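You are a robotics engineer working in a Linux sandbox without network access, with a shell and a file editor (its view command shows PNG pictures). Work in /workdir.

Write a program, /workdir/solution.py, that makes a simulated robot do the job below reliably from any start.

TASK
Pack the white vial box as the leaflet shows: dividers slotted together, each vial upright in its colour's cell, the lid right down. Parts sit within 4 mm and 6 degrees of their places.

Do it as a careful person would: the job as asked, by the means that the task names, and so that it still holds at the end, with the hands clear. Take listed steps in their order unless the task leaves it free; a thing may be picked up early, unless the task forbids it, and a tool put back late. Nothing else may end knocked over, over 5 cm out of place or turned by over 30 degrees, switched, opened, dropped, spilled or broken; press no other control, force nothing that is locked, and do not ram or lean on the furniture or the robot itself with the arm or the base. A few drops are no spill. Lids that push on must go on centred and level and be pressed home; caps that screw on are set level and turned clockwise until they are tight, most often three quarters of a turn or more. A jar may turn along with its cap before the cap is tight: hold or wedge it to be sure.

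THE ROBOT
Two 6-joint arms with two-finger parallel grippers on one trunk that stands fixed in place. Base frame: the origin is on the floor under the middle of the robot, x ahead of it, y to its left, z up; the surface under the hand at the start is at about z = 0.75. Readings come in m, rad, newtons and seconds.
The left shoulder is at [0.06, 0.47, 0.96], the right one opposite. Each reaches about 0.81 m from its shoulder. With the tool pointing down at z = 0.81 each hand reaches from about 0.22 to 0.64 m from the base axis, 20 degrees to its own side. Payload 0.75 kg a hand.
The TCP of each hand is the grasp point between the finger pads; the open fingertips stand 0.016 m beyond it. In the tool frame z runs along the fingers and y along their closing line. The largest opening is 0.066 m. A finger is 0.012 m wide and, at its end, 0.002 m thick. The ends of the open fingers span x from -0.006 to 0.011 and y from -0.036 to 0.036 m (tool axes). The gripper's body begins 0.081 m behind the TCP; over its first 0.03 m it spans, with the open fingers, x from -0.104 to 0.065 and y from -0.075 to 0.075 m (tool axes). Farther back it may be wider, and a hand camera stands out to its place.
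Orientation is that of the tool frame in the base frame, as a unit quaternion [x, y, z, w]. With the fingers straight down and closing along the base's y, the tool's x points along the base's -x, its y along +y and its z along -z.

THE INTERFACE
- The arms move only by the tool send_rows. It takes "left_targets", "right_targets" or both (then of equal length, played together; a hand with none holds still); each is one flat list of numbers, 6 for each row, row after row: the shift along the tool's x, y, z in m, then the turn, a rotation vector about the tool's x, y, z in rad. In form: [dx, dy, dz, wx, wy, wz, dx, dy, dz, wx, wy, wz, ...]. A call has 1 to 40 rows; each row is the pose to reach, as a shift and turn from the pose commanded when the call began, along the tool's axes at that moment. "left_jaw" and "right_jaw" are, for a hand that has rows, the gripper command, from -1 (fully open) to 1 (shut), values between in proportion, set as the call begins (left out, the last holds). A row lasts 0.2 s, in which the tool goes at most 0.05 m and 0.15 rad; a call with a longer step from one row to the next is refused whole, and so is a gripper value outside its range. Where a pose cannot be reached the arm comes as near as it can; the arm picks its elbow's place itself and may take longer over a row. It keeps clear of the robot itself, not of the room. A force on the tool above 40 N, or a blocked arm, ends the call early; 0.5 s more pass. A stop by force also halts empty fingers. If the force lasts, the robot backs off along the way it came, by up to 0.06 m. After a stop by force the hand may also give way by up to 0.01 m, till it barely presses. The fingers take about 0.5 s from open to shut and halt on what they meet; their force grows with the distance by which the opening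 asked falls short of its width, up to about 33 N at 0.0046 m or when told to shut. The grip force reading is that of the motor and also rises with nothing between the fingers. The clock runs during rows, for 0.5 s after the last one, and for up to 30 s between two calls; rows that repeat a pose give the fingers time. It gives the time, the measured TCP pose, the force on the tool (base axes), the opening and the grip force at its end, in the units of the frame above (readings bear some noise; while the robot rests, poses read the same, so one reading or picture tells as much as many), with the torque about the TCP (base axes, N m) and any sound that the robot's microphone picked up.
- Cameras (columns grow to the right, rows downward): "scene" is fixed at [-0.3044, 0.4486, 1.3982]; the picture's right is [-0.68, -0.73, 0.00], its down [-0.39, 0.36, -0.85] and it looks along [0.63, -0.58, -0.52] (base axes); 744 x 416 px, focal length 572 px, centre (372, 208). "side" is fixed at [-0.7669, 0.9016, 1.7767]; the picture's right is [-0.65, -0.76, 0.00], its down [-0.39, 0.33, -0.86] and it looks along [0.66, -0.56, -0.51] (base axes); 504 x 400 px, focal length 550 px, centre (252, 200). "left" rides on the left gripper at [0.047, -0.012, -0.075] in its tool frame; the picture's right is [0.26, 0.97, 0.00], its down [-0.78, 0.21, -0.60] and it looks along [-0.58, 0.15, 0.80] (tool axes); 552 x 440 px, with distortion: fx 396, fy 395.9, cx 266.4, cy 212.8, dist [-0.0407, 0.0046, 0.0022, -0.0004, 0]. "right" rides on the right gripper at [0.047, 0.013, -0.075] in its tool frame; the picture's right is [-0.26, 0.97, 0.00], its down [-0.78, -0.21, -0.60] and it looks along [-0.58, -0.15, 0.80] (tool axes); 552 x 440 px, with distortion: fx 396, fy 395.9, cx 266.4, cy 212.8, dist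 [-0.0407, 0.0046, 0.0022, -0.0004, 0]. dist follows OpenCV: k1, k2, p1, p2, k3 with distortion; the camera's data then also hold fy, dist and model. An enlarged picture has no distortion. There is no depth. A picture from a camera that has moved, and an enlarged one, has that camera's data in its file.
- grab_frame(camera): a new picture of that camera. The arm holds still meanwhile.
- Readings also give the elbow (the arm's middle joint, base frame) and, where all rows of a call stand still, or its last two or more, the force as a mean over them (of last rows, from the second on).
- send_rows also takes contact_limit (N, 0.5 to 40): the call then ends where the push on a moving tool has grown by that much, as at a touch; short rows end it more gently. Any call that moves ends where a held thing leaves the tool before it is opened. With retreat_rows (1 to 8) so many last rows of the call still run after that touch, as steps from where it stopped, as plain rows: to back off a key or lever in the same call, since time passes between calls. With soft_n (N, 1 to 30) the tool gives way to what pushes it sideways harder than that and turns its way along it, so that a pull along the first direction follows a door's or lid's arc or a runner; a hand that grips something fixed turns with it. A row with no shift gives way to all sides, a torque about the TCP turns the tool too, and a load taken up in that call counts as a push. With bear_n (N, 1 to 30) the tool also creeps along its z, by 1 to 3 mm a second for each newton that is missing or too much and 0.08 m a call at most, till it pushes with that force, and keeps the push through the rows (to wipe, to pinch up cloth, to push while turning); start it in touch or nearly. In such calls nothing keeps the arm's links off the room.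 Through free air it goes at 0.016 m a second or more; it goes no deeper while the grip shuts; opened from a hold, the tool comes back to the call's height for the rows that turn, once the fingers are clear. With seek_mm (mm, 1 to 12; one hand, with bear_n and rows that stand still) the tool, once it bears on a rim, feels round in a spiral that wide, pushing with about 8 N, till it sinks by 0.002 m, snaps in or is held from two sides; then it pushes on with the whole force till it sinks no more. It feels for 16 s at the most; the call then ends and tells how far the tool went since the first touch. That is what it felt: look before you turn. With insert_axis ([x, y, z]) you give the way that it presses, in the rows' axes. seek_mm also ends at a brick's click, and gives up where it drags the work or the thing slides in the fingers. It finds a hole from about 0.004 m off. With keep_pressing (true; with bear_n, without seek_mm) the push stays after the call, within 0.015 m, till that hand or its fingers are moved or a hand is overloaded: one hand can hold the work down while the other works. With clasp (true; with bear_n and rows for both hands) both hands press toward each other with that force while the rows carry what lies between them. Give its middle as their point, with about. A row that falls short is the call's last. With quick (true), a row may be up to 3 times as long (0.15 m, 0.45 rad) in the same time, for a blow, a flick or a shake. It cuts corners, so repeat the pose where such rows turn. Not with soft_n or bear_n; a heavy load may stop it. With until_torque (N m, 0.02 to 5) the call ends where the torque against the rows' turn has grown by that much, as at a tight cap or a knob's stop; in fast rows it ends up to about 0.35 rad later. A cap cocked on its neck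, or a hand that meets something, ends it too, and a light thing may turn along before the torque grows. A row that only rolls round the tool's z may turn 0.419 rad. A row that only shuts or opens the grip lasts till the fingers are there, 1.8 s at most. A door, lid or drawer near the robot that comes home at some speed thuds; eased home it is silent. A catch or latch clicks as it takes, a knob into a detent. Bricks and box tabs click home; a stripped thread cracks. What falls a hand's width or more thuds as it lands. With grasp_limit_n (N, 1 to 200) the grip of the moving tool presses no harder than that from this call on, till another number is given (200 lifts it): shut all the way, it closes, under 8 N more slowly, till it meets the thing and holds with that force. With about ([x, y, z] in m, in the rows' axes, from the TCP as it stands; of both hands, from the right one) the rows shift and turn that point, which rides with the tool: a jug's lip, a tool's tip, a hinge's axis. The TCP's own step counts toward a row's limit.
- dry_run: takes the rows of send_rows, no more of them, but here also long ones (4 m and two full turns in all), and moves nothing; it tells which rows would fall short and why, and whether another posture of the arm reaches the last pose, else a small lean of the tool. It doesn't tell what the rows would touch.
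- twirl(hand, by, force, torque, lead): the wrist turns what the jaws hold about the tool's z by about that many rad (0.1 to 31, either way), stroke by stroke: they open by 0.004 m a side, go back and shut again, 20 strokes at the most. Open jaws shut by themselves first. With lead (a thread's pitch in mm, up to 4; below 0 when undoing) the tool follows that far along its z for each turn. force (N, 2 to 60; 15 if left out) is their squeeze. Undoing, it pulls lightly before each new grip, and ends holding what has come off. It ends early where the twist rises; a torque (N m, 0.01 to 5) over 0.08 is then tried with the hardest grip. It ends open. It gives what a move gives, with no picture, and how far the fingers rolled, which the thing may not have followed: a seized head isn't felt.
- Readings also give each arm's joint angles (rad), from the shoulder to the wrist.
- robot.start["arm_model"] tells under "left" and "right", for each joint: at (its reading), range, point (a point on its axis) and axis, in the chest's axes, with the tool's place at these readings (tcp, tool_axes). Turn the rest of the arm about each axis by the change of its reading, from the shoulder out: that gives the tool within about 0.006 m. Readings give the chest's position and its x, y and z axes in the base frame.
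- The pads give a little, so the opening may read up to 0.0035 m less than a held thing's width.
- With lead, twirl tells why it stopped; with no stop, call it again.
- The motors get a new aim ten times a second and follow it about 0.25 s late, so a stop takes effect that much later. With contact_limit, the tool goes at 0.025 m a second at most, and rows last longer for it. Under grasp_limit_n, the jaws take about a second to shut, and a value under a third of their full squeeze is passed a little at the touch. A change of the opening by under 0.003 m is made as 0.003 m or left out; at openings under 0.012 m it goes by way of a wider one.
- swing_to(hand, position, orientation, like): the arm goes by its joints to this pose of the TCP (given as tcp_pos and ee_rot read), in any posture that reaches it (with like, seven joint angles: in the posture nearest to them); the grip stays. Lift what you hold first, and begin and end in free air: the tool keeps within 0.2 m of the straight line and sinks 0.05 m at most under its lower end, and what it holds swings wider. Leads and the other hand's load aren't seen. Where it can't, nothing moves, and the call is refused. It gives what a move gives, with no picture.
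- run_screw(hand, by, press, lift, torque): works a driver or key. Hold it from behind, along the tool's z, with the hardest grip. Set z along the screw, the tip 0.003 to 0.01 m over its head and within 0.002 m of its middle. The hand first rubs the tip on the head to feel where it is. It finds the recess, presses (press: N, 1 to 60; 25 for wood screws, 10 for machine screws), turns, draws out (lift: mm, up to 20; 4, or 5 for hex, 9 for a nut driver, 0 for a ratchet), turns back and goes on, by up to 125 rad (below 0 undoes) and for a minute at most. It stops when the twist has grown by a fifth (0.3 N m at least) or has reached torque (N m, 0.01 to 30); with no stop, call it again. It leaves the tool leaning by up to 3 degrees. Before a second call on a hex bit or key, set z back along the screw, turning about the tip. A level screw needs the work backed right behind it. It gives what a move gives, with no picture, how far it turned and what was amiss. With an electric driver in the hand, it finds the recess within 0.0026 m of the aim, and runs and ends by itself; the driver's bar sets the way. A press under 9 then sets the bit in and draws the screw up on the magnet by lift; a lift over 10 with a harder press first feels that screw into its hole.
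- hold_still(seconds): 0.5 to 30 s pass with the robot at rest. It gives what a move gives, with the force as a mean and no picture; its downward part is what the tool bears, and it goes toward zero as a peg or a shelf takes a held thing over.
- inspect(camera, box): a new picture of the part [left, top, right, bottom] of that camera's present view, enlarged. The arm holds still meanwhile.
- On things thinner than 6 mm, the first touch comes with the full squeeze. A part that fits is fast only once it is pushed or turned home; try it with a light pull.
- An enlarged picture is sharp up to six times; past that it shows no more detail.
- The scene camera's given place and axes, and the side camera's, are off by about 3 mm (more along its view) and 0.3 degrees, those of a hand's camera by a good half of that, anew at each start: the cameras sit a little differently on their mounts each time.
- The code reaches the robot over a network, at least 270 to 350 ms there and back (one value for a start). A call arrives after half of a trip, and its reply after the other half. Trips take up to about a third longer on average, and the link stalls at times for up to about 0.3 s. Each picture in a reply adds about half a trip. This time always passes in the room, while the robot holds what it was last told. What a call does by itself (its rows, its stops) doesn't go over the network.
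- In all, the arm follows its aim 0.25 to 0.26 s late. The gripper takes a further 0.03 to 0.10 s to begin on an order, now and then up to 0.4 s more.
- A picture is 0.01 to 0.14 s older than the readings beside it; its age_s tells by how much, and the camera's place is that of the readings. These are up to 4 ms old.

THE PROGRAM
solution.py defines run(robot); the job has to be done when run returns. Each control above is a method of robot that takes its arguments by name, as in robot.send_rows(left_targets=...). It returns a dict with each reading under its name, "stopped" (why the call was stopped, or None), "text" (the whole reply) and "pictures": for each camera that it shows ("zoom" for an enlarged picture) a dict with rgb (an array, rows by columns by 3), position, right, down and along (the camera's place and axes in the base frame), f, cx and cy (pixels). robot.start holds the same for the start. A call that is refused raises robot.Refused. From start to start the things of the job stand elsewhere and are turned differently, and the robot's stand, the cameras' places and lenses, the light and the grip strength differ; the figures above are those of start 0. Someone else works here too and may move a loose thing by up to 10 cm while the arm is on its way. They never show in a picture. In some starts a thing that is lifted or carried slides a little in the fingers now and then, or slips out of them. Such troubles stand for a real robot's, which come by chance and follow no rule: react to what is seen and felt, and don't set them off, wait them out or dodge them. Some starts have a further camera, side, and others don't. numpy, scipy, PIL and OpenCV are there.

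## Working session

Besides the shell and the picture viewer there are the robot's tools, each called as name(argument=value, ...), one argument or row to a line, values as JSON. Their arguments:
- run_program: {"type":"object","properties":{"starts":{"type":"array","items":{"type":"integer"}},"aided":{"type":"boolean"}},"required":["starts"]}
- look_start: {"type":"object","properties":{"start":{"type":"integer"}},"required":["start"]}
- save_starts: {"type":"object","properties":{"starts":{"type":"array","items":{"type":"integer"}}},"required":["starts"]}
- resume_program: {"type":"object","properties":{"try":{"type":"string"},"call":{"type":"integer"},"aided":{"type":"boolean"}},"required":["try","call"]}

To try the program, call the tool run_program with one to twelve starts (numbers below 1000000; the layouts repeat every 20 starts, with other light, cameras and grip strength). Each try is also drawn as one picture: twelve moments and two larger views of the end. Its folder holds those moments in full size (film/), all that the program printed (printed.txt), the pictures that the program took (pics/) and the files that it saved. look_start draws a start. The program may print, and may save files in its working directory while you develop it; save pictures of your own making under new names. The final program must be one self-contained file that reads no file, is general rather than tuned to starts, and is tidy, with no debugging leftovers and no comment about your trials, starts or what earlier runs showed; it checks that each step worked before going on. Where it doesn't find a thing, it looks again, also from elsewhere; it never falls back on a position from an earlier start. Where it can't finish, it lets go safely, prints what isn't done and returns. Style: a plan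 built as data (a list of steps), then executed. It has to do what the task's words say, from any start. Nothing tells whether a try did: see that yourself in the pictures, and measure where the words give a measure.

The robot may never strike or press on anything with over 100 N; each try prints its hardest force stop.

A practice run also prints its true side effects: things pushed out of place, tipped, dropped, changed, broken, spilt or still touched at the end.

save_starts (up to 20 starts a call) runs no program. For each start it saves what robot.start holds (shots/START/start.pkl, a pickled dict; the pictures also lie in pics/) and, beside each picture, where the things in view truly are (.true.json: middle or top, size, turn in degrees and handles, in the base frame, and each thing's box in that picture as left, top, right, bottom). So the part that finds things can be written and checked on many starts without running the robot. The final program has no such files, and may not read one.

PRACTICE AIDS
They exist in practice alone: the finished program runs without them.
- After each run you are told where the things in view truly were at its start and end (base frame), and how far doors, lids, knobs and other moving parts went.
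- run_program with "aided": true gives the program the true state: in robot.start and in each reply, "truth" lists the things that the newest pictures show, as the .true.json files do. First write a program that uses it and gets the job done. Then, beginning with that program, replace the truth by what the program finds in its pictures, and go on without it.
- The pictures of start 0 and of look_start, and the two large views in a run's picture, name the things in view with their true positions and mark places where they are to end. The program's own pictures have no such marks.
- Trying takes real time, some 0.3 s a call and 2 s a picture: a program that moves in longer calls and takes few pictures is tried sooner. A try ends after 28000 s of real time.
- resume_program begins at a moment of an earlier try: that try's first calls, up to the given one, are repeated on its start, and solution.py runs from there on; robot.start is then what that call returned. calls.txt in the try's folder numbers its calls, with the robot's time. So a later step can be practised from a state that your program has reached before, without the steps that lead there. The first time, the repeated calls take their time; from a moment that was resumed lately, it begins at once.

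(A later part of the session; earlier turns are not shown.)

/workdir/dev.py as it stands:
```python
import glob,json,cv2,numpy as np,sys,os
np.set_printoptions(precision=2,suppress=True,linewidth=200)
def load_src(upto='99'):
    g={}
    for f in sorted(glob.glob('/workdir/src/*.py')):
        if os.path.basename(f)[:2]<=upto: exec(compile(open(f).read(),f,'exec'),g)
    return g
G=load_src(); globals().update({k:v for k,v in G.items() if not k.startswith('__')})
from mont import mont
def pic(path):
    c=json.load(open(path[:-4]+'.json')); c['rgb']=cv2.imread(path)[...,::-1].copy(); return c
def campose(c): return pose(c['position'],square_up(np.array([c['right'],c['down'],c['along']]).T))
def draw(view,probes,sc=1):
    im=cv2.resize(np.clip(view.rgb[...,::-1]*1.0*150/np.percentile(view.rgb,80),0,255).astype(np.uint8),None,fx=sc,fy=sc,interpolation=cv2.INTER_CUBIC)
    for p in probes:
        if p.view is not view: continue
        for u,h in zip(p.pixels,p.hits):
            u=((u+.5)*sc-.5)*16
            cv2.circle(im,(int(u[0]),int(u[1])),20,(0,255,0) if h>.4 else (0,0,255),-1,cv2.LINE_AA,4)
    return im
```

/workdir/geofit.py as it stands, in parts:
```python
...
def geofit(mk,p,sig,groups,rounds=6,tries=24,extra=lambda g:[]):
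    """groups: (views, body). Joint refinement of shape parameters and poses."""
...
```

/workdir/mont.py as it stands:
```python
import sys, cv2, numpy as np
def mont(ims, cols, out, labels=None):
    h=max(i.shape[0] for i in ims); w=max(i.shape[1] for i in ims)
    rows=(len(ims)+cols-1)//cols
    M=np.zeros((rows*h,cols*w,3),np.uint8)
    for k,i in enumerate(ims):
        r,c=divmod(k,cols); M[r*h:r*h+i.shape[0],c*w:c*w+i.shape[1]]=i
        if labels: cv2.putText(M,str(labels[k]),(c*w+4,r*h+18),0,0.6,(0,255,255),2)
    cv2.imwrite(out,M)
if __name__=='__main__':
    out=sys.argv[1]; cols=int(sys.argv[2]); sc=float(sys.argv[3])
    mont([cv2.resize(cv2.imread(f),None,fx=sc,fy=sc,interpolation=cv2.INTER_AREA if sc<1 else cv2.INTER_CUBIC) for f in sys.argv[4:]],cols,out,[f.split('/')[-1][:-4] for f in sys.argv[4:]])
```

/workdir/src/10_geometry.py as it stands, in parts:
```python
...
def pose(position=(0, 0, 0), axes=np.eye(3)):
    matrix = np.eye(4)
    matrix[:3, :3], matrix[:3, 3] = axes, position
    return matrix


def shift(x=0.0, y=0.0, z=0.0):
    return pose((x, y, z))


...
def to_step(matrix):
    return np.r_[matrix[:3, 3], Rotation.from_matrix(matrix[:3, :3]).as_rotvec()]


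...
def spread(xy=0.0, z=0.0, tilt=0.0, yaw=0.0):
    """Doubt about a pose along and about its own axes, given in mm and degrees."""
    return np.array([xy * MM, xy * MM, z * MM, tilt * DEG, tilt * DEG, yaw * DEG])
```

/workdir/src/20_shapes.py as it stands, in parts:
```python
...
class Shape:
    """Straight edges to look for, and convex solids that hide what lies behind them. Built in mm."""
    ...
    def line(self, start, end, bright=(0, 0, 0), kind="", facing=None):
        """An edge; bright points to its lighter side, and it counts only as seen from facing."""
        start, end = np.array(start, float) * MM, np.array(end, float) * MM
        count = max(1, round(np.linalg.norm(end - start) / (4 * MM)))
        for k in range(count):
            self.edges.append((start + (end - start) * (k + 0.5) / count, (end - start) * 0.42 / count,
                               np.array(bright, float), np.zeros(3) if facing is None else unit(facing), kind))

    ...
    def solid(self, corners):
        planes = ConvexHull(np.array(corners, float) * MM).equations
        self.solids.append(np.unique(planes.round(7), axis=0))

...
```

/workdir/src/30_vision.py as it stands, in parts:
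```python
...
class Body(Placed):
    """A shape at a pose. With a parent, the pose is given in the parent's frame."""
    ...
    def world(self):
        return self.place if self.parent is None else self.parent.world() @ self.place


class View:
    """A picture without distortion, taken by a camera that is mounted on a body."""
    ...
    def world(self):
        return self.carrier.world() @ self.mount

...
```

View /workdir/v/a.png

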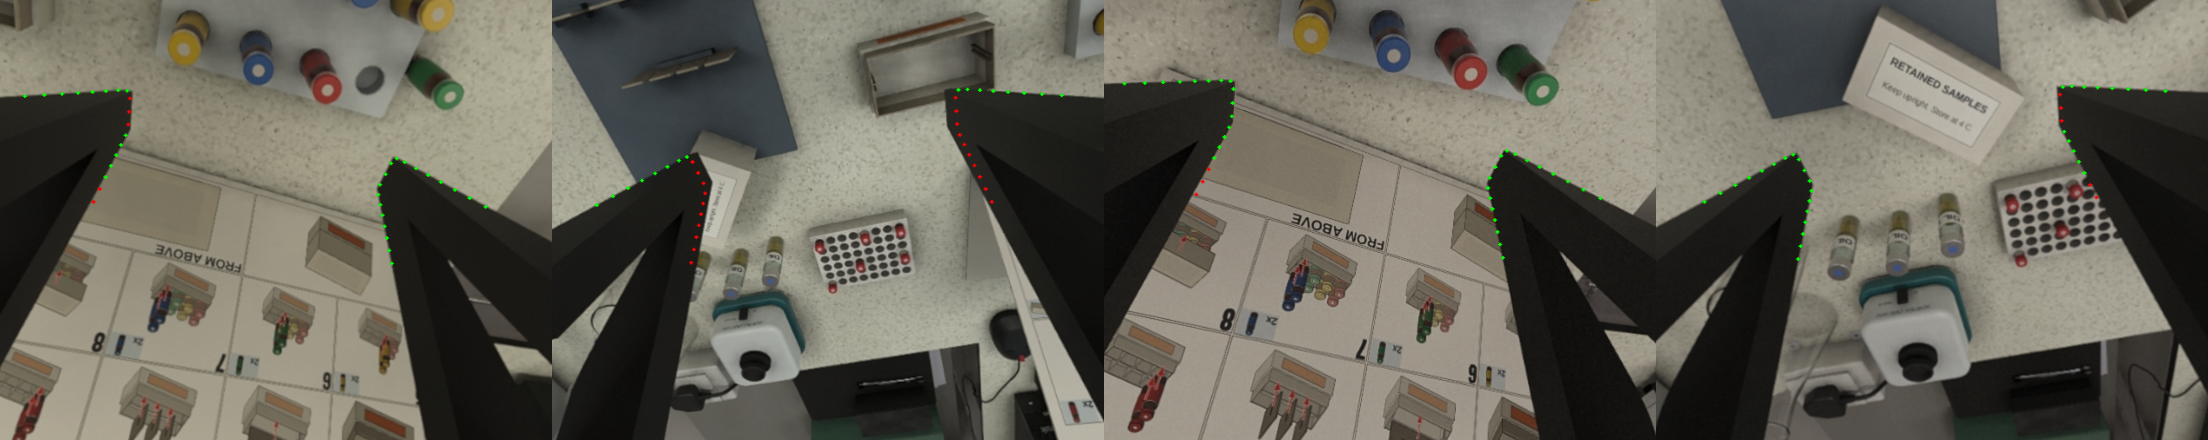

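```bash
cd /workdir; cat > geo3.py <<'E'
from dev import *
from geofit import geofit
import pickle
def fingers(p,gap=66):
    s=Shape(); g=gap/2+p['g']
    for a in(1,-1):
        def sec(z):
            k=(p['zt']-z)/35; xa=p['xa']+k*p['da']; xb=p['xb']+k*p['db']; t=p['t']+k*p['dt']; i=k*p['di']
            return [(xa,a*(g+i),z),(xb,a*(g+i),z),(xb,a*(g+t),z),(xa,a*(g+t),z)]
        tip,top=sec(p['zt']),sec(-20)
        s.solid(tip+sec(-60))
        for r in range(3): s.line(tip[0],tip[1],(0,-a,0),'tip')
        s.line(tip[0],top[0],(-1,0,0),'far'); s.line(tip[2],top[2],(0,a,1),'near')
    return s
p=dict(zt=14,xa=-1,xb=9,t=2.2,da=-10,db=7.5,dt=14.5,di=2.5,g=0)
def undist(c):
    K=np.array([[c['f'],0,c['cx']-.5],[0,c['fy'],c['cy']-.5],[0,0,1]]); K2=K.copy(); K2[1,1]=K2[0,0]
    return {**c,'rgb':cv2.undistort(c['rgb'],K,np.array(c['dist']),None,K2)}
if __name__=='__main__':
    gs=[]
    for i in range(20):
        s=pickle.load(open(f'shots/{i}/start.pkl','rb'))
        for h in('left','right'):
            T=pose(s[h+'_tcp_pos'],Rotation.from_quat(s[h+'_ee_rot']).as_matrix()); c=s['pictures'][h]
            v=View(undist(c),Body(None,inv(T)@campose(c)),np.eye(4)); b=Body(fingers(p),np.eye(4),spread(2,2.5,.15,.15)); fit([v],[b],100); gs.append(([v],b))
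    print('given mounts',np.std([to_step(g[0][0].world()) for g in gs[::2]],0)/spread(1,1,1,1),np.mean([to_step(g[0][0].world()) for g in gs[::2]],0)/spread(1,1,1,1),np.mean([to_step(g[0][0].world()) for g in gs[1::2]],0)/spread(1,1,1,1))
    for it in range(4):
        for g in gs: g[1].doubt=spread(.7,.7,.05,.05)
        for k in range(0,40,14): p,pr=geofit(fingers,p,dict(xa=.5,t=.3,da=1.5,db=.7,dt=.7,di=.7),gs[k:k+14],rounds=3,tries=6)
        for v,b in gs: b.shape=fingers(p); b.place=np.eye(4); b.doubt=spread(2,2.5,.15,.15); fit(v,[b],100)
        S=np.array([to_step(b.place)/spread(1,1,1,1) for _,b in gs]); m=np.median(S,0); p['xa']+=m[0]; p['xb']+=m[0]; p['zt']+=m[2]
        for v,b in gs: b.place=b.place@shift(-m[0]*MM,0,-m[2]*MM)
    print(p)
    print(np.median(S[::2],0),S[::2].std(0),np.median(S[1::2],0),S[1::2].std(0),np.round([b.support for _,b in gs],2),np.mean([b.error for _,b in gs],0)/spread(1,1,1,1))
    print('finger in camera',np.std([to_step(inv(v[0].world())@b.place) for v,b in gs[::2]],0)/spread(1,1,1,1))
    mont([draw(v[0],pr)[:300] for v,b in gs[28:32]],2,'v/a.png')
E
python3 geo3.py | grep -v "^{'far" | tail -8
```

```text
{'zt': 15.63, 'xa': -1.42, 'xb': 8.31, 't': 2.17, 'da': -12.21, 'db': 7.01, 'dt': 15.42, 'di': 3.26, 'g': 0.0} support 0.992
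{'zt': 15.63, 'xa': -1.45, 'xb': 8.26, 't': 2.18, 'da': -12.24, 'db': 7.05, 'dt': 15.33, 'di': 3.27, 'g': 0.0} support 0.985
{'zt': 15.63, 'xa': -1.45, 'xb': 8.26, 't': 2.25, 'da': -12.33, 'db': 6.98, 'dt': 15.34, 'di': 3.3, 'g': 0.0} support 0.979
{'zt': 15.63, 'xa': -1.43, 'xb': 8.26, 't': 2.31, 'da': -12.26, 'db': 7.01, 'dt': 15.44, 'di': 3.29, 'g': 0.0} support 0.991
{'zt': np.float64(15.62475305962497), 'xa': np.float64(-1.4679791428010718), 'xb': np.float64(8.2161109561778), 't': np.float64(2.305176792090936), 'da': np.float64(-12.260472366510045), 'db': np.float64(7.0129504615688125), 'dt': np.float64(15.437249857028815), 'di': np.float64(3.2904695616081927), 'g': 0}
[-0.23  0.43 -0.46 -0.    0.   -0.01] [1.68 1.41 1.7  0.03 0.01 0.05] [ 0.14  0.52  0.03  0.01  0.   -0.03] [1.45 1.39 1.59 0.03 0.01 0.05] [0.99 1.   1.   0.98 0.93 0.98 0.99 1.   0.97 1.   0.97 1.   0.98 1.   0.99 1.   0.99 0.89 0.97 0.99 0.99 1.   1.   0.92 0.97 0.98 1.   0.95 0.99 0.97 1.   0.99 1.   1.   1.   0.99 0.98 1.   1.
 0.99] [0.11 0.09 0.29 0.13 0.14 0.11]
finger in camera [0.88 0.96 1.99 0.06 0.07 0.07]
```

View /workdir/v/a.png

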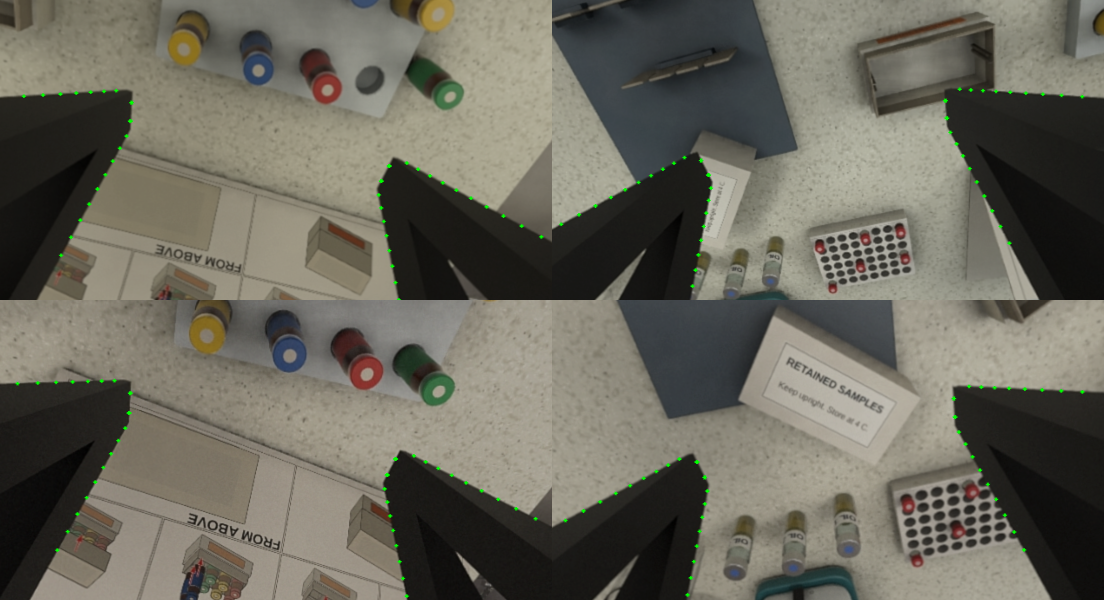

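```bash
cd /workdir && ls && cat src/10_geometry.py src/20_shapes.py
```

```text
base.py
boxposes.pkl
dev.py
geo2.py
geo3.py
geo_box.py
geofit.py
kin.py
mont.py
pics
runs
shots
solution.py
src
start0
t.py
v
import itertools

import cv2
import numpy as np
from scipy.ndimage import gaussian_filter1d
from scipy.spatial import ConvexHull
from scipy.spatial.transform import Rotation

MM = 0.001
DEG = np.pi / 180
UP = np.array([0.0, 0.0, 1.0])


# ---------------------------------------------------------------- poses (4 x 4 matrices)

def pose(position=(0, 0, 0), axes=np.eye(3)):
    matrix = np.eye(4)
    matrix[:3, :3], matrix[:3, 3] = axes, position
    return matrix


def shift(x=0.0, y=0.0, z=0.0):
    return pose((x, y, z))


def turn(x=0.0, y=0.0, z=0.0):
    return pose(axes=Rotation.from_rotvec((x, y, z)).as_matrix())


def inv(matrix):
    return pose(-matrix[:3, :3].T @ matrix[:3, 3], matrix[:3, :3].T)


def from_step(step):
    return shift(*step[:3]) @ turn(*step[3:])


def to_step(matrix):
    return np.r_[matrix[:3, 3], Rotation.from_matrix(matrix[:3, :3]).as_rotvec()]


def apply(matrix, points):
    return np.asarray(points) @ matrix[:3, :3].T + matrix[:3, 3]


def unit(vectors):
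    vectors = np.asarray(vectors, float)
    return vectors / np.maximum(np.linalg.norm(vectors, axis=-1, keepdims=True), 1e-12)


def square_up(axes):
    left, _, right = np.linalg.svd(axes)
    return left @ right


def heading(matrix):
    return np.arctan2(matrix[1, 0], matrix[0, 0])


def lean(matrix):
    return np.arccos(np.clip(matrix[2, 2], -1, 1))


def wrap(angle, period=2 * np.pi):
    return (angle + period / 2) % period - period / 2


def spread(xy=0.0, z=0.0, tilt=0.0, yaw=0.0):
    """Doubt about a pose along and about its own axes, given in mm and degrees."""
    return np.array([xy * MM, xy * MM, z * MM, tilt * DEG, tilt * DEG, yaw * DEG])


# ---------------------------------------------------------------- shapes of the things

class Shape:
    """Straight edges to look for, and convex solids that hide what lies behind them. Built in mm."""

    def __init__(self):
        self.edges, self.solids = [], []

    def line(self, start, end, bright=(0, 0, 0), kind="", facing=None):
        """An edge; bright points to its lighter side, and it counts only as seen from facing."""
        start, end = np.array(start, float) * MM, np.array(end, float) * MM
        count = max(1, round(np.linalg.norm(end - start) / (4 * MM)))
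        for k in range(count):
            self.edges.append((start + (end - start) * (k + 0.5) / count, (end - start) * 0.42 / count,
                               np.array(bright, float), np.zeros(3) if facing is None else unit(facing), kind))

    def frame(self, half_x, half_y, z, outward=0, upward=0, kind="", facing=None):
        """A level rectangle of edges; facing is (outward, upward) for each of its sides."""
        for nx, ny in ((1, 0), (-1, 0), (0, 1), (0, -1)):
            middle, along = np.array([nx * half_x, ny * half_y, z]), np.array([ny * half_x, nx * half_y, 0])
            self.line(middle - along, middle + along, (nx * outward, ny * outward, upward), kind + "xy"[ny != 0],
                      None if facing is None else (nx * facing[0], ny * facing[0], facing[1]))

    def solid(self, corners):
        planes = ConvexHull(np.array(corners, float) * MM).equations
        self.solids.append(np.unique(planes.round(7), axis=0))

    def block(self, xs, ys, zs):
        self.solid(list(itertools.product(xs, ys, zs)))

    def outline(self, eye):
        """Points on the edges, half the stretch that each stands for, its lighter side and its kind."""
        if not hasattr(self, "table"):
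            self.table = [np.array(column) for column in zip(*self.edges)]
        points, along, bright, facing, kind = self.table
        keep = ((unit(eye - points) * facing).sum(1) > 0) | ~facing.any(1)
        return points[keep], along[keep], bright[keep], kind[keep]
```

```bash
cd /workdir && cat src/30_vision.py && cat dev.py base.py kin.py
```

```text
# ---------------------------------------------------------------- fitting shapes to pictures

class Placed:
    """Something with a pose, and with the doubt about that pose that a fit may take up."""

    def __init__(self, place, doubt=None):
        self.place = place.copy()
        self.doubt = np.zeros(6) if doubt is None else np.array(doubt, float)


class Body(Placed):
    """A shape at a pose. With a parent, the pose is given in the parent's frame."""

    def __init__(self, shape, place, doubt=None, parent=None, seen=True):
        super().__init__(place, doubt)
        self.shape, self.parent, self.seen = shape, parent, seen
        self.support, self.samples, self.error = 0.0, 0, np.full(6, np.inf)

    def world(self):
        return self.place if self.parent is None else self.parent.world() @ self.place


class View:
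    """A picture without distortion, taken by a camera that is mounted on a body."""

    def __init__(self, picture, carrier, mount):
        self.rgb = np.asarray(picture["rgb"])
        self.f, self.centre = picture["f"], np.array([picture["cx"], picture["cy"]]) - 0.5
        self.size = np.array(self.rgb.shape[1::-1])
        self.carrier, self.mount = carrier, mount
        level = np.median(self.rgb) * 0.15 + 8
        self.tone = np.log(cv2.GaussianBlur(self.rgb.astype(np.float32), (0, 0), 0.6) + np.float32(level))

    def world(self):
        return self.carrier.world() @ self.mount

    def pixels(self, points):
        local = apply(inv(self.world()), points)
        return self.f * local[..., :2] / np.maximum(local[..., 2:], 1e-3) + self.centre

    def inside(self, pixels, margin=0):
        return ((pixels >= margin) & (pixels <= self.size - 1 - margin)).all(-1)

    def on_plane(self, pixels, height):
        camera = self.world()
        rays = np.concatenate([(np.asarray(pixels) - self.centre) / self.f,
                               np.ones(np.shape(pixels)[:-1] + (1,))], -1) @ camera[:3, :3].T
        return camera[:3, 3] + rays * (height - camera[2, 3]) / np.minimum(rays[..., 2:], -1e-3)

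    def sample(self, image, pixels):
        grid = pixels.reshape(len(pixels), -1, 2).astype(np.float32)
        values = cv2.remap(image, grid[..., 0], grid[..., 1], cv2.INTER_LINEAR, borderMode=cv2.BORDER_REPLICATE)
        return values.reshape(pixels.shape[:-1] + image.shape[2:])


def hidden(points, eye, body, margin):
    """Which of the points the body's solids, grown by the margin, hide from the eye."""
    back = inv(body.world())
    eye, rays = apply(back, eye), (points - eye) @ back[:3, :3].T
    result = np.zeros(len(points), bool)
    for planes in body.shape.solids:
        gap, rate = margin - planes[:, 3] - planes[:, :3] @ eye, rays @ planes[:, :3].T
        cut = gap / np.where(np.abs(rate) < 1e-12, 1e-12, rate)
        enter = np.where(rate < 0, cut, 0).max(1)
        leave = np.where(rate >= 0, cut, 1).min(1)
        result |= enter < np.minimum(leave, 1)
    return result


def chain(body):
    return [] if body is None else [body] + chain(body.parent)


class Probes:
    """Short scans across the edges that one body should show in one view."""

    REACH = 48

    def __init__(self, view, body, bodies, free, doubt, margin):
        camera, place = view.world(), body.world()
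        eye = camera[:3, 3]
        points, along, bright, kind = body.shape.outline(apply(inv(place), eye))
        points, along, bright = apply(place, points), along @ place[:3, :3].T, bright @ place[:3, :3].T
        keep = view.inside(view.pixels(points), 4) & (apply(inv(camera), points)[:, 2] > 0.02)
        for other in bodies:
            if keep.any() and other.shape is not None:
                keep[keep] = ~hidden(points[keep], eye, other, -0.1 * MM if other is body else margin)
        pixels = view.pixels(points)
        stretch = view.pixels(points + along) - pixels
        keep &= np.linalg.norm(stretch, axis=1) > 0.5
        points, bright, pixels, stretch, self.kind = (a[keep] for a in (points, bright, pixels, stretch, kind))
        self.view, self.body, self.points, self.pixels, self.count = view, body, points, pixels, len(points)
        if not self.count:
            return
        self.normal = unit(stretch) @ np.array([[0, 1], [-1, 0]])
        self.weight = np.clip(np.linalg.norm(stretch, axis=1) / 4, 0.2, 1)
        local = apply(inv(camera), points)
        rate = np.c_[self.normal, -(self.normal * local[:, :2]).sum(1) / local[:, 2]] * view.f / local[:, 2:]
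        rate = rate @ camera[:3, :3].T
        self.scale = np.linalg.norm(rate, axis=1)
        self.jacobian = np.zeros((self.count, 6 * len(free)))
        for k, item in enumerate(free):
            sign = (item in chain(body)) - (item in chain(view.carrier))
            if sign:
                frame = item.world()
                self.jacobian[:, 6 * k:6 * k + 6] = sign * np.c_[
                    rate @ frame[:3, :3], np.cross(points - frame[:3, 3], rate) @ frame[:3, :3]]
        self.range = np.linalg.norm(self.jacobian * doubt, axis=1)
        self.scan(stretch, np.sign((rate * bright).sum(1)))

    def scan(self, stretch, polarity):
        """Marks the steps in tone along each scan, with their strength and exact place."""
        offsets = np.arange(-self.REACH - 2, self.REACH + 3)
        taps = np.linspace(-1, 1, 7)
        grid = (self.pixels[:, None, None] + offsets[None, :, None, None] * self.normal[:, None, None]
                + taps[None, None, :, None] * stretch[:, None, None])
        tone = self.view.sample(self.view.tone, grid)
        slopes = (tone[:, 2:] - tone[:, :-2]) / 2
        slope = slopes.mean(2)
        size = np.sqrt((slope ** 2).mean(2))
        steady = np.clip(size - 0.5 * slopes.mean(3).std(2), 0, None)
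        before, middle, after = size[:, :-2], size[:, 1:-1], size[:, 2:]
        peak = (middle > before) & (middle >= after) & self.view.inside(grid[:, 2:-2, 3], 1)
        agrees = polarity[:, None] * slope[:, 1:-1].mean(2) >= 0
        strength = steady[:, 1:-1] ** 2
        self.strength = peak * np.where(agrees, 1, 0.15) * strength / (strength + 0.018 ** 2)
        self.offset = offsets[2:-2] + np.clip((before - after) / (2 * (before - 2 * middle + after) - 1e-9), -0.5, 0.5)


def search(probes, doubt, start, tries):
    """The step that lays the scans best on edges, found by climbing from many first guesses."""
    jacobian, strength, offset, weight, reach = (np.concatenate([getattr(p, name) for p in probes])
                                                 for name in ("jacobian", "strength", "offset", "weight", "range"))
    jacobian = jacobian * doubt
    live = doubt > 0
    jacobian, start = jacobian[:, live], start[live] / doubt[live]
    count, width = strength.shape
    rows = np.arange(count)
    steps = np.random.default_rng(0).normal(size=(tries, live.sum())) * np.linspace(0, 1.3, tries)[:, None]
    widest = float(np.clip(np.median(reach) * 0.5, 1.5, 8)) if tries > 1 else 1.5
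    outer = (jacobian[:, :, None] * jacobian[:, None, :]).reshape(count, -1)
    for blur in np.geomspace(widest, 0.9, 5):
        mass = gaussian_filter1d(strength, blur, axis=1, mode="constant") * blur * 2.5066
        target = gaussian_filter1d(strength * offset, blur, axis=1, mode="constant") * blur * 2.5066 / (mass + 1e-9)
        for _ in range(4):
            at = np.clip(np.rint(steps @ jacobian.T).astype(int) + width // 2, 0, width - 1)
            pull = weight * np.minimum(mass[rows, at], 1) / (blur ** 2 * 4)
            normal = (pull @ outer).reshape(len(steps), len(start), -1) + np.eye(len(start))
            steps = np.linalg.solve(normal, ((pull * target[rows, at]) @ jacobian - start)[..., None])[..., 0]
    at = np.clip(np.rint(steps @ jacobian.T).astype(int) + width // 2, 0, width - 1)
    hits = np.minimum(mass[rows, at], 1)
    best = np.argmax(hits @ weight - 0.5 * ((steps + start) ** 2).sum(1))
    step, error = np.zeros(len(doubt)), np.zeros(len(doubt))
    step[live] = steps[best] * doubt[live]
    error[live] = np.sqrt(np.diag(np.linalg.inv(normal[best]))) * doubt[live]
    first = 0
    for probe in probes:
        probe.hits = hits[best, first:first + probe.count]
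        probe.miss = (target[rows, at[best]] - jacobian @ steps[best])[first:first + probe.count]
        first += probe.count
    return step, error


def fit(views, bodies, tries=48):
    """Moves the doubtful bodies and camera carriers so that the shapes' edges meet the pictures'."""
    involved = [item for body in list(bodies) + [view.carrier for view in views] for item in chain(body)]
    free = [item for item in dict.fromkeys(involved) if item.doubt.any()]
    first = [item.place.copy() for item in free]
    doubt = np.concatenate([item.doubt for item in free])
    probes = []
    for attempt, margin in ((tries, 1.5 * MM), (max(tries // 3, 1), 1.0 * MM), (1, 0.7 * MM)):
        probes = [Probes(view, body, bodies, free, doubt, margin) for view in views for body in bodies
                  if body.seen and body.shape is not None]
        probes = [probe for probe in probes if probe.count]
        if not probes:
            break
        gone = np.concatenate([to_step(inv(start) @ item.place) for start, item in zip(first, free)])
        step, error = search(probes, doubt, gone, attempt)
        for k, item in enumerate(free):
            item.place = item.place @ from_step(step[6 * k:6 * k + 6])
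            item.error = error[6 * k:6 * k + 6]
    for body in bodies:
        own = [probe for probe in probes if probe.body is body]
        body.samples = sum(probe.weight.sum() for probe in own)
        body.support = sum(probe.hits @ probe.weight for probe in own) / max(body.samples, 1e-9)
    return probes
import glob,json,cv2,numpy as np,sys,os
np.set_printoptions(precision=2,suppress=True,linewidth=200)
def load_src(upto='99'):
    g={}
    for f in sorted(glob.glob('/workdir/src/*.py')):
        if os.path.basename(f)[:2]<=upto: exec(compile(open(f).read(),f,'exec'),g)
    return g
G=load_src(); globals().update({k:v for k,v in G.items() if not k.startswith('__')})
from mont import mont
def pic(path):
    c=json.load(open(path[:-4]+'.json')); c['rgb']=cv2.imread(path)[...,::-1].copy(); return c
def campose(c): return pose(c['position'],square_up(np.array([c['right'],c['down'],c['along']]).T))
def draw(view,probes,sc=1):
    im=cv2.resize(np.clip(view.rgb[...,::-1]*1.0*150/np.percentile(view.rgb,80),0,255).astype(np.uint8),None,fx=sc,fy=sc,interpolation=cv2.INTER_CUBIC)
    for p in probes:
        if p.view is not view: continue
        for u,h in zip(p.pixels,p.hits):
            u=((u+.5)*sc-.5)*16
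            cv2.circle(im,(int(u[0]),int(u[1])),20,(0,255,0) if h>.4 else (0,0,255),-1,cv2.LINE_AA,4)
    return im
import numpy as np, pickle, cv2, time
from scipy.spatial.transform import Rotation as Rot
LOG=[]
def slim(r): return {k:v for k,v in r.items() if k not in('pictures','text')}
class Arm:
    def __init__(s,robot,side):
        s.robot=robot; s.side=side; s.r=robot.start
        s.p=np.array(robot.start[side+'_tcp_pos']); s.R=Rot.from_quat(robot.start[side+'_ee_rot']).as_matrix()
        pic=robot.start['pictures'][side]
        s.cR=s.R.T@np.array([pic['right'],pic['down'],pic['along']]).T; s.cp=s.R.T@(pic['position']-s.p)
    def path(s,poses,tag='',**kw):
        rows=[]
        for p,R in poses:
            rows+=list(s.R.T@(p-s.p))+list(Rot.from_matrix(s.R.T@R).as_rotvec())
        r=s.robot.send_rows(**{s.side+'_targets':[float(x) for x in rows]},**kw)
        s.p,s.R=np.array(poses[-1][0]),poses[-1][1]; s.r=r
        LOG.append((tag,s.side,s.p,s.R,slim(r)))
        if r['stopped']: print('STOP',tag,r['stopped'])
        return r
    def go(s,p,R,step=0.03,tag='',hold=0,**kw):
        p=np.array(p,float)
        w=Rot.from_matrix(s.R.T@R).as_rotvec()
        n=int(max(1,np.ceil(np.linalg.norm(p-s.p)/step),np.ceil(np.linalg.norm(w)/0.12)))
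        return s.path([(s.p+(p-s.p)*k/n,s.R@Rot.from_rotvec(w*k/n).as_matrix()) for k in range(1,n+1)]+[(p,R)]*hold,tag,**kw)
    def aim(s,pt,R,dist,px=(0,-0.15)):
        d=s.cR@np.array([px[0],px[1],1.]); d/=np.linalg.norm(d)
        return np.array(pt)-R@(s.cp+d*dist)
def down(yaw=0,pitch=0): return Rot.from_euler('z',yaw,degrees=True).as_matrix()@Rot.from_euler('y',pitch,degrees=True).as_matrix()@np.diag([-1.,1,-1])
def proj(pic,P):
    d=np.atleast_2d(P)-pic['position']; z=d@pic['along']
    return np.c_[d@pic['right']/z*pic['f']+pic['cx'],d@pic['down']/z*pic['f']+pic['cy']]
def zoom(robot,cam,pic,P,m=10):
    u=proj(pic,P); h,w=pic['rgb'].shape[:2]
    b=[max(0,u[:,0].min()-m),max(0,u[:,1].min()-m),min(w,u[:,0].max()+m),min(h,u[:,1].max()+m)]
    return robot.inspect(camera=cam,box=[int(x) for x in b])['pictures']['zoom']
def corners(t):
    c=np.array([[x,y,z] for x in(-.5,.5) for y in(-.5,.5) for z in(-.5,.5)])*t['size']
    return c@Rot.from_euler('z',t['yaw'],degrees=True).as_matrix().T+t['centre']
def things(r,name): return [t for t in r['truth'] if name in t['name']]
import numpy as np
from scipy.spatial.transform import Rotation as Rot
J=[0,1,3,4,5,6]
class Kin:
    def __init__(s,m,chest=np.array([0,0,0.96])):
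        s.at=np.array(m['at'])[J]; s.pt=np.array(m['point'])[J]+chest; s.ax=np.array(m['axis'])[J]
        s.ax/=np.linalg.norm(s.ax,axis=1)[:,None]
        s.tcp=np.array(m['tcp'])+chest
        U,_,V=np.linalg.svd(np.array(m['tool_axes']).T); s.R0=U@V
    def fk(s,q):
        R=np.eye(3); t=np.zeros(3); axs=[];pts=[]
        for i in range(6):
            axs.append(R@s.ax[i]); pts.append(R@s.pt[i]+t)
            Ri=Rot.from_rotvec(s.ax[i]*(q[i]-s.at[i])).as_matrix()
            t=R@(s.pt[i]-Ri@s.pt[i])+t; R=R@Ri
        p=R@s.tcp+t
        Jm=np.array([np.r_[np.cross(a,p-o),a] for a,o in zip(axs,pts)]).T
        return p,R@s.R0,Jm
    def ik(s,p,R,q):
        q=np.array(q,float)
        for _ in range(30):
            pp,RR,Jm=s.fk(q)
            e=np.r_[p-pp,Rot.from_matrix(R@RR.T).as_rotvec()]
            d=np.linalg.solve(Jm,e); q+=d*min(1,0.3/max(abs(d).max(),1e-9))
            if abs(d).max()<1e-7: break
        return q
```

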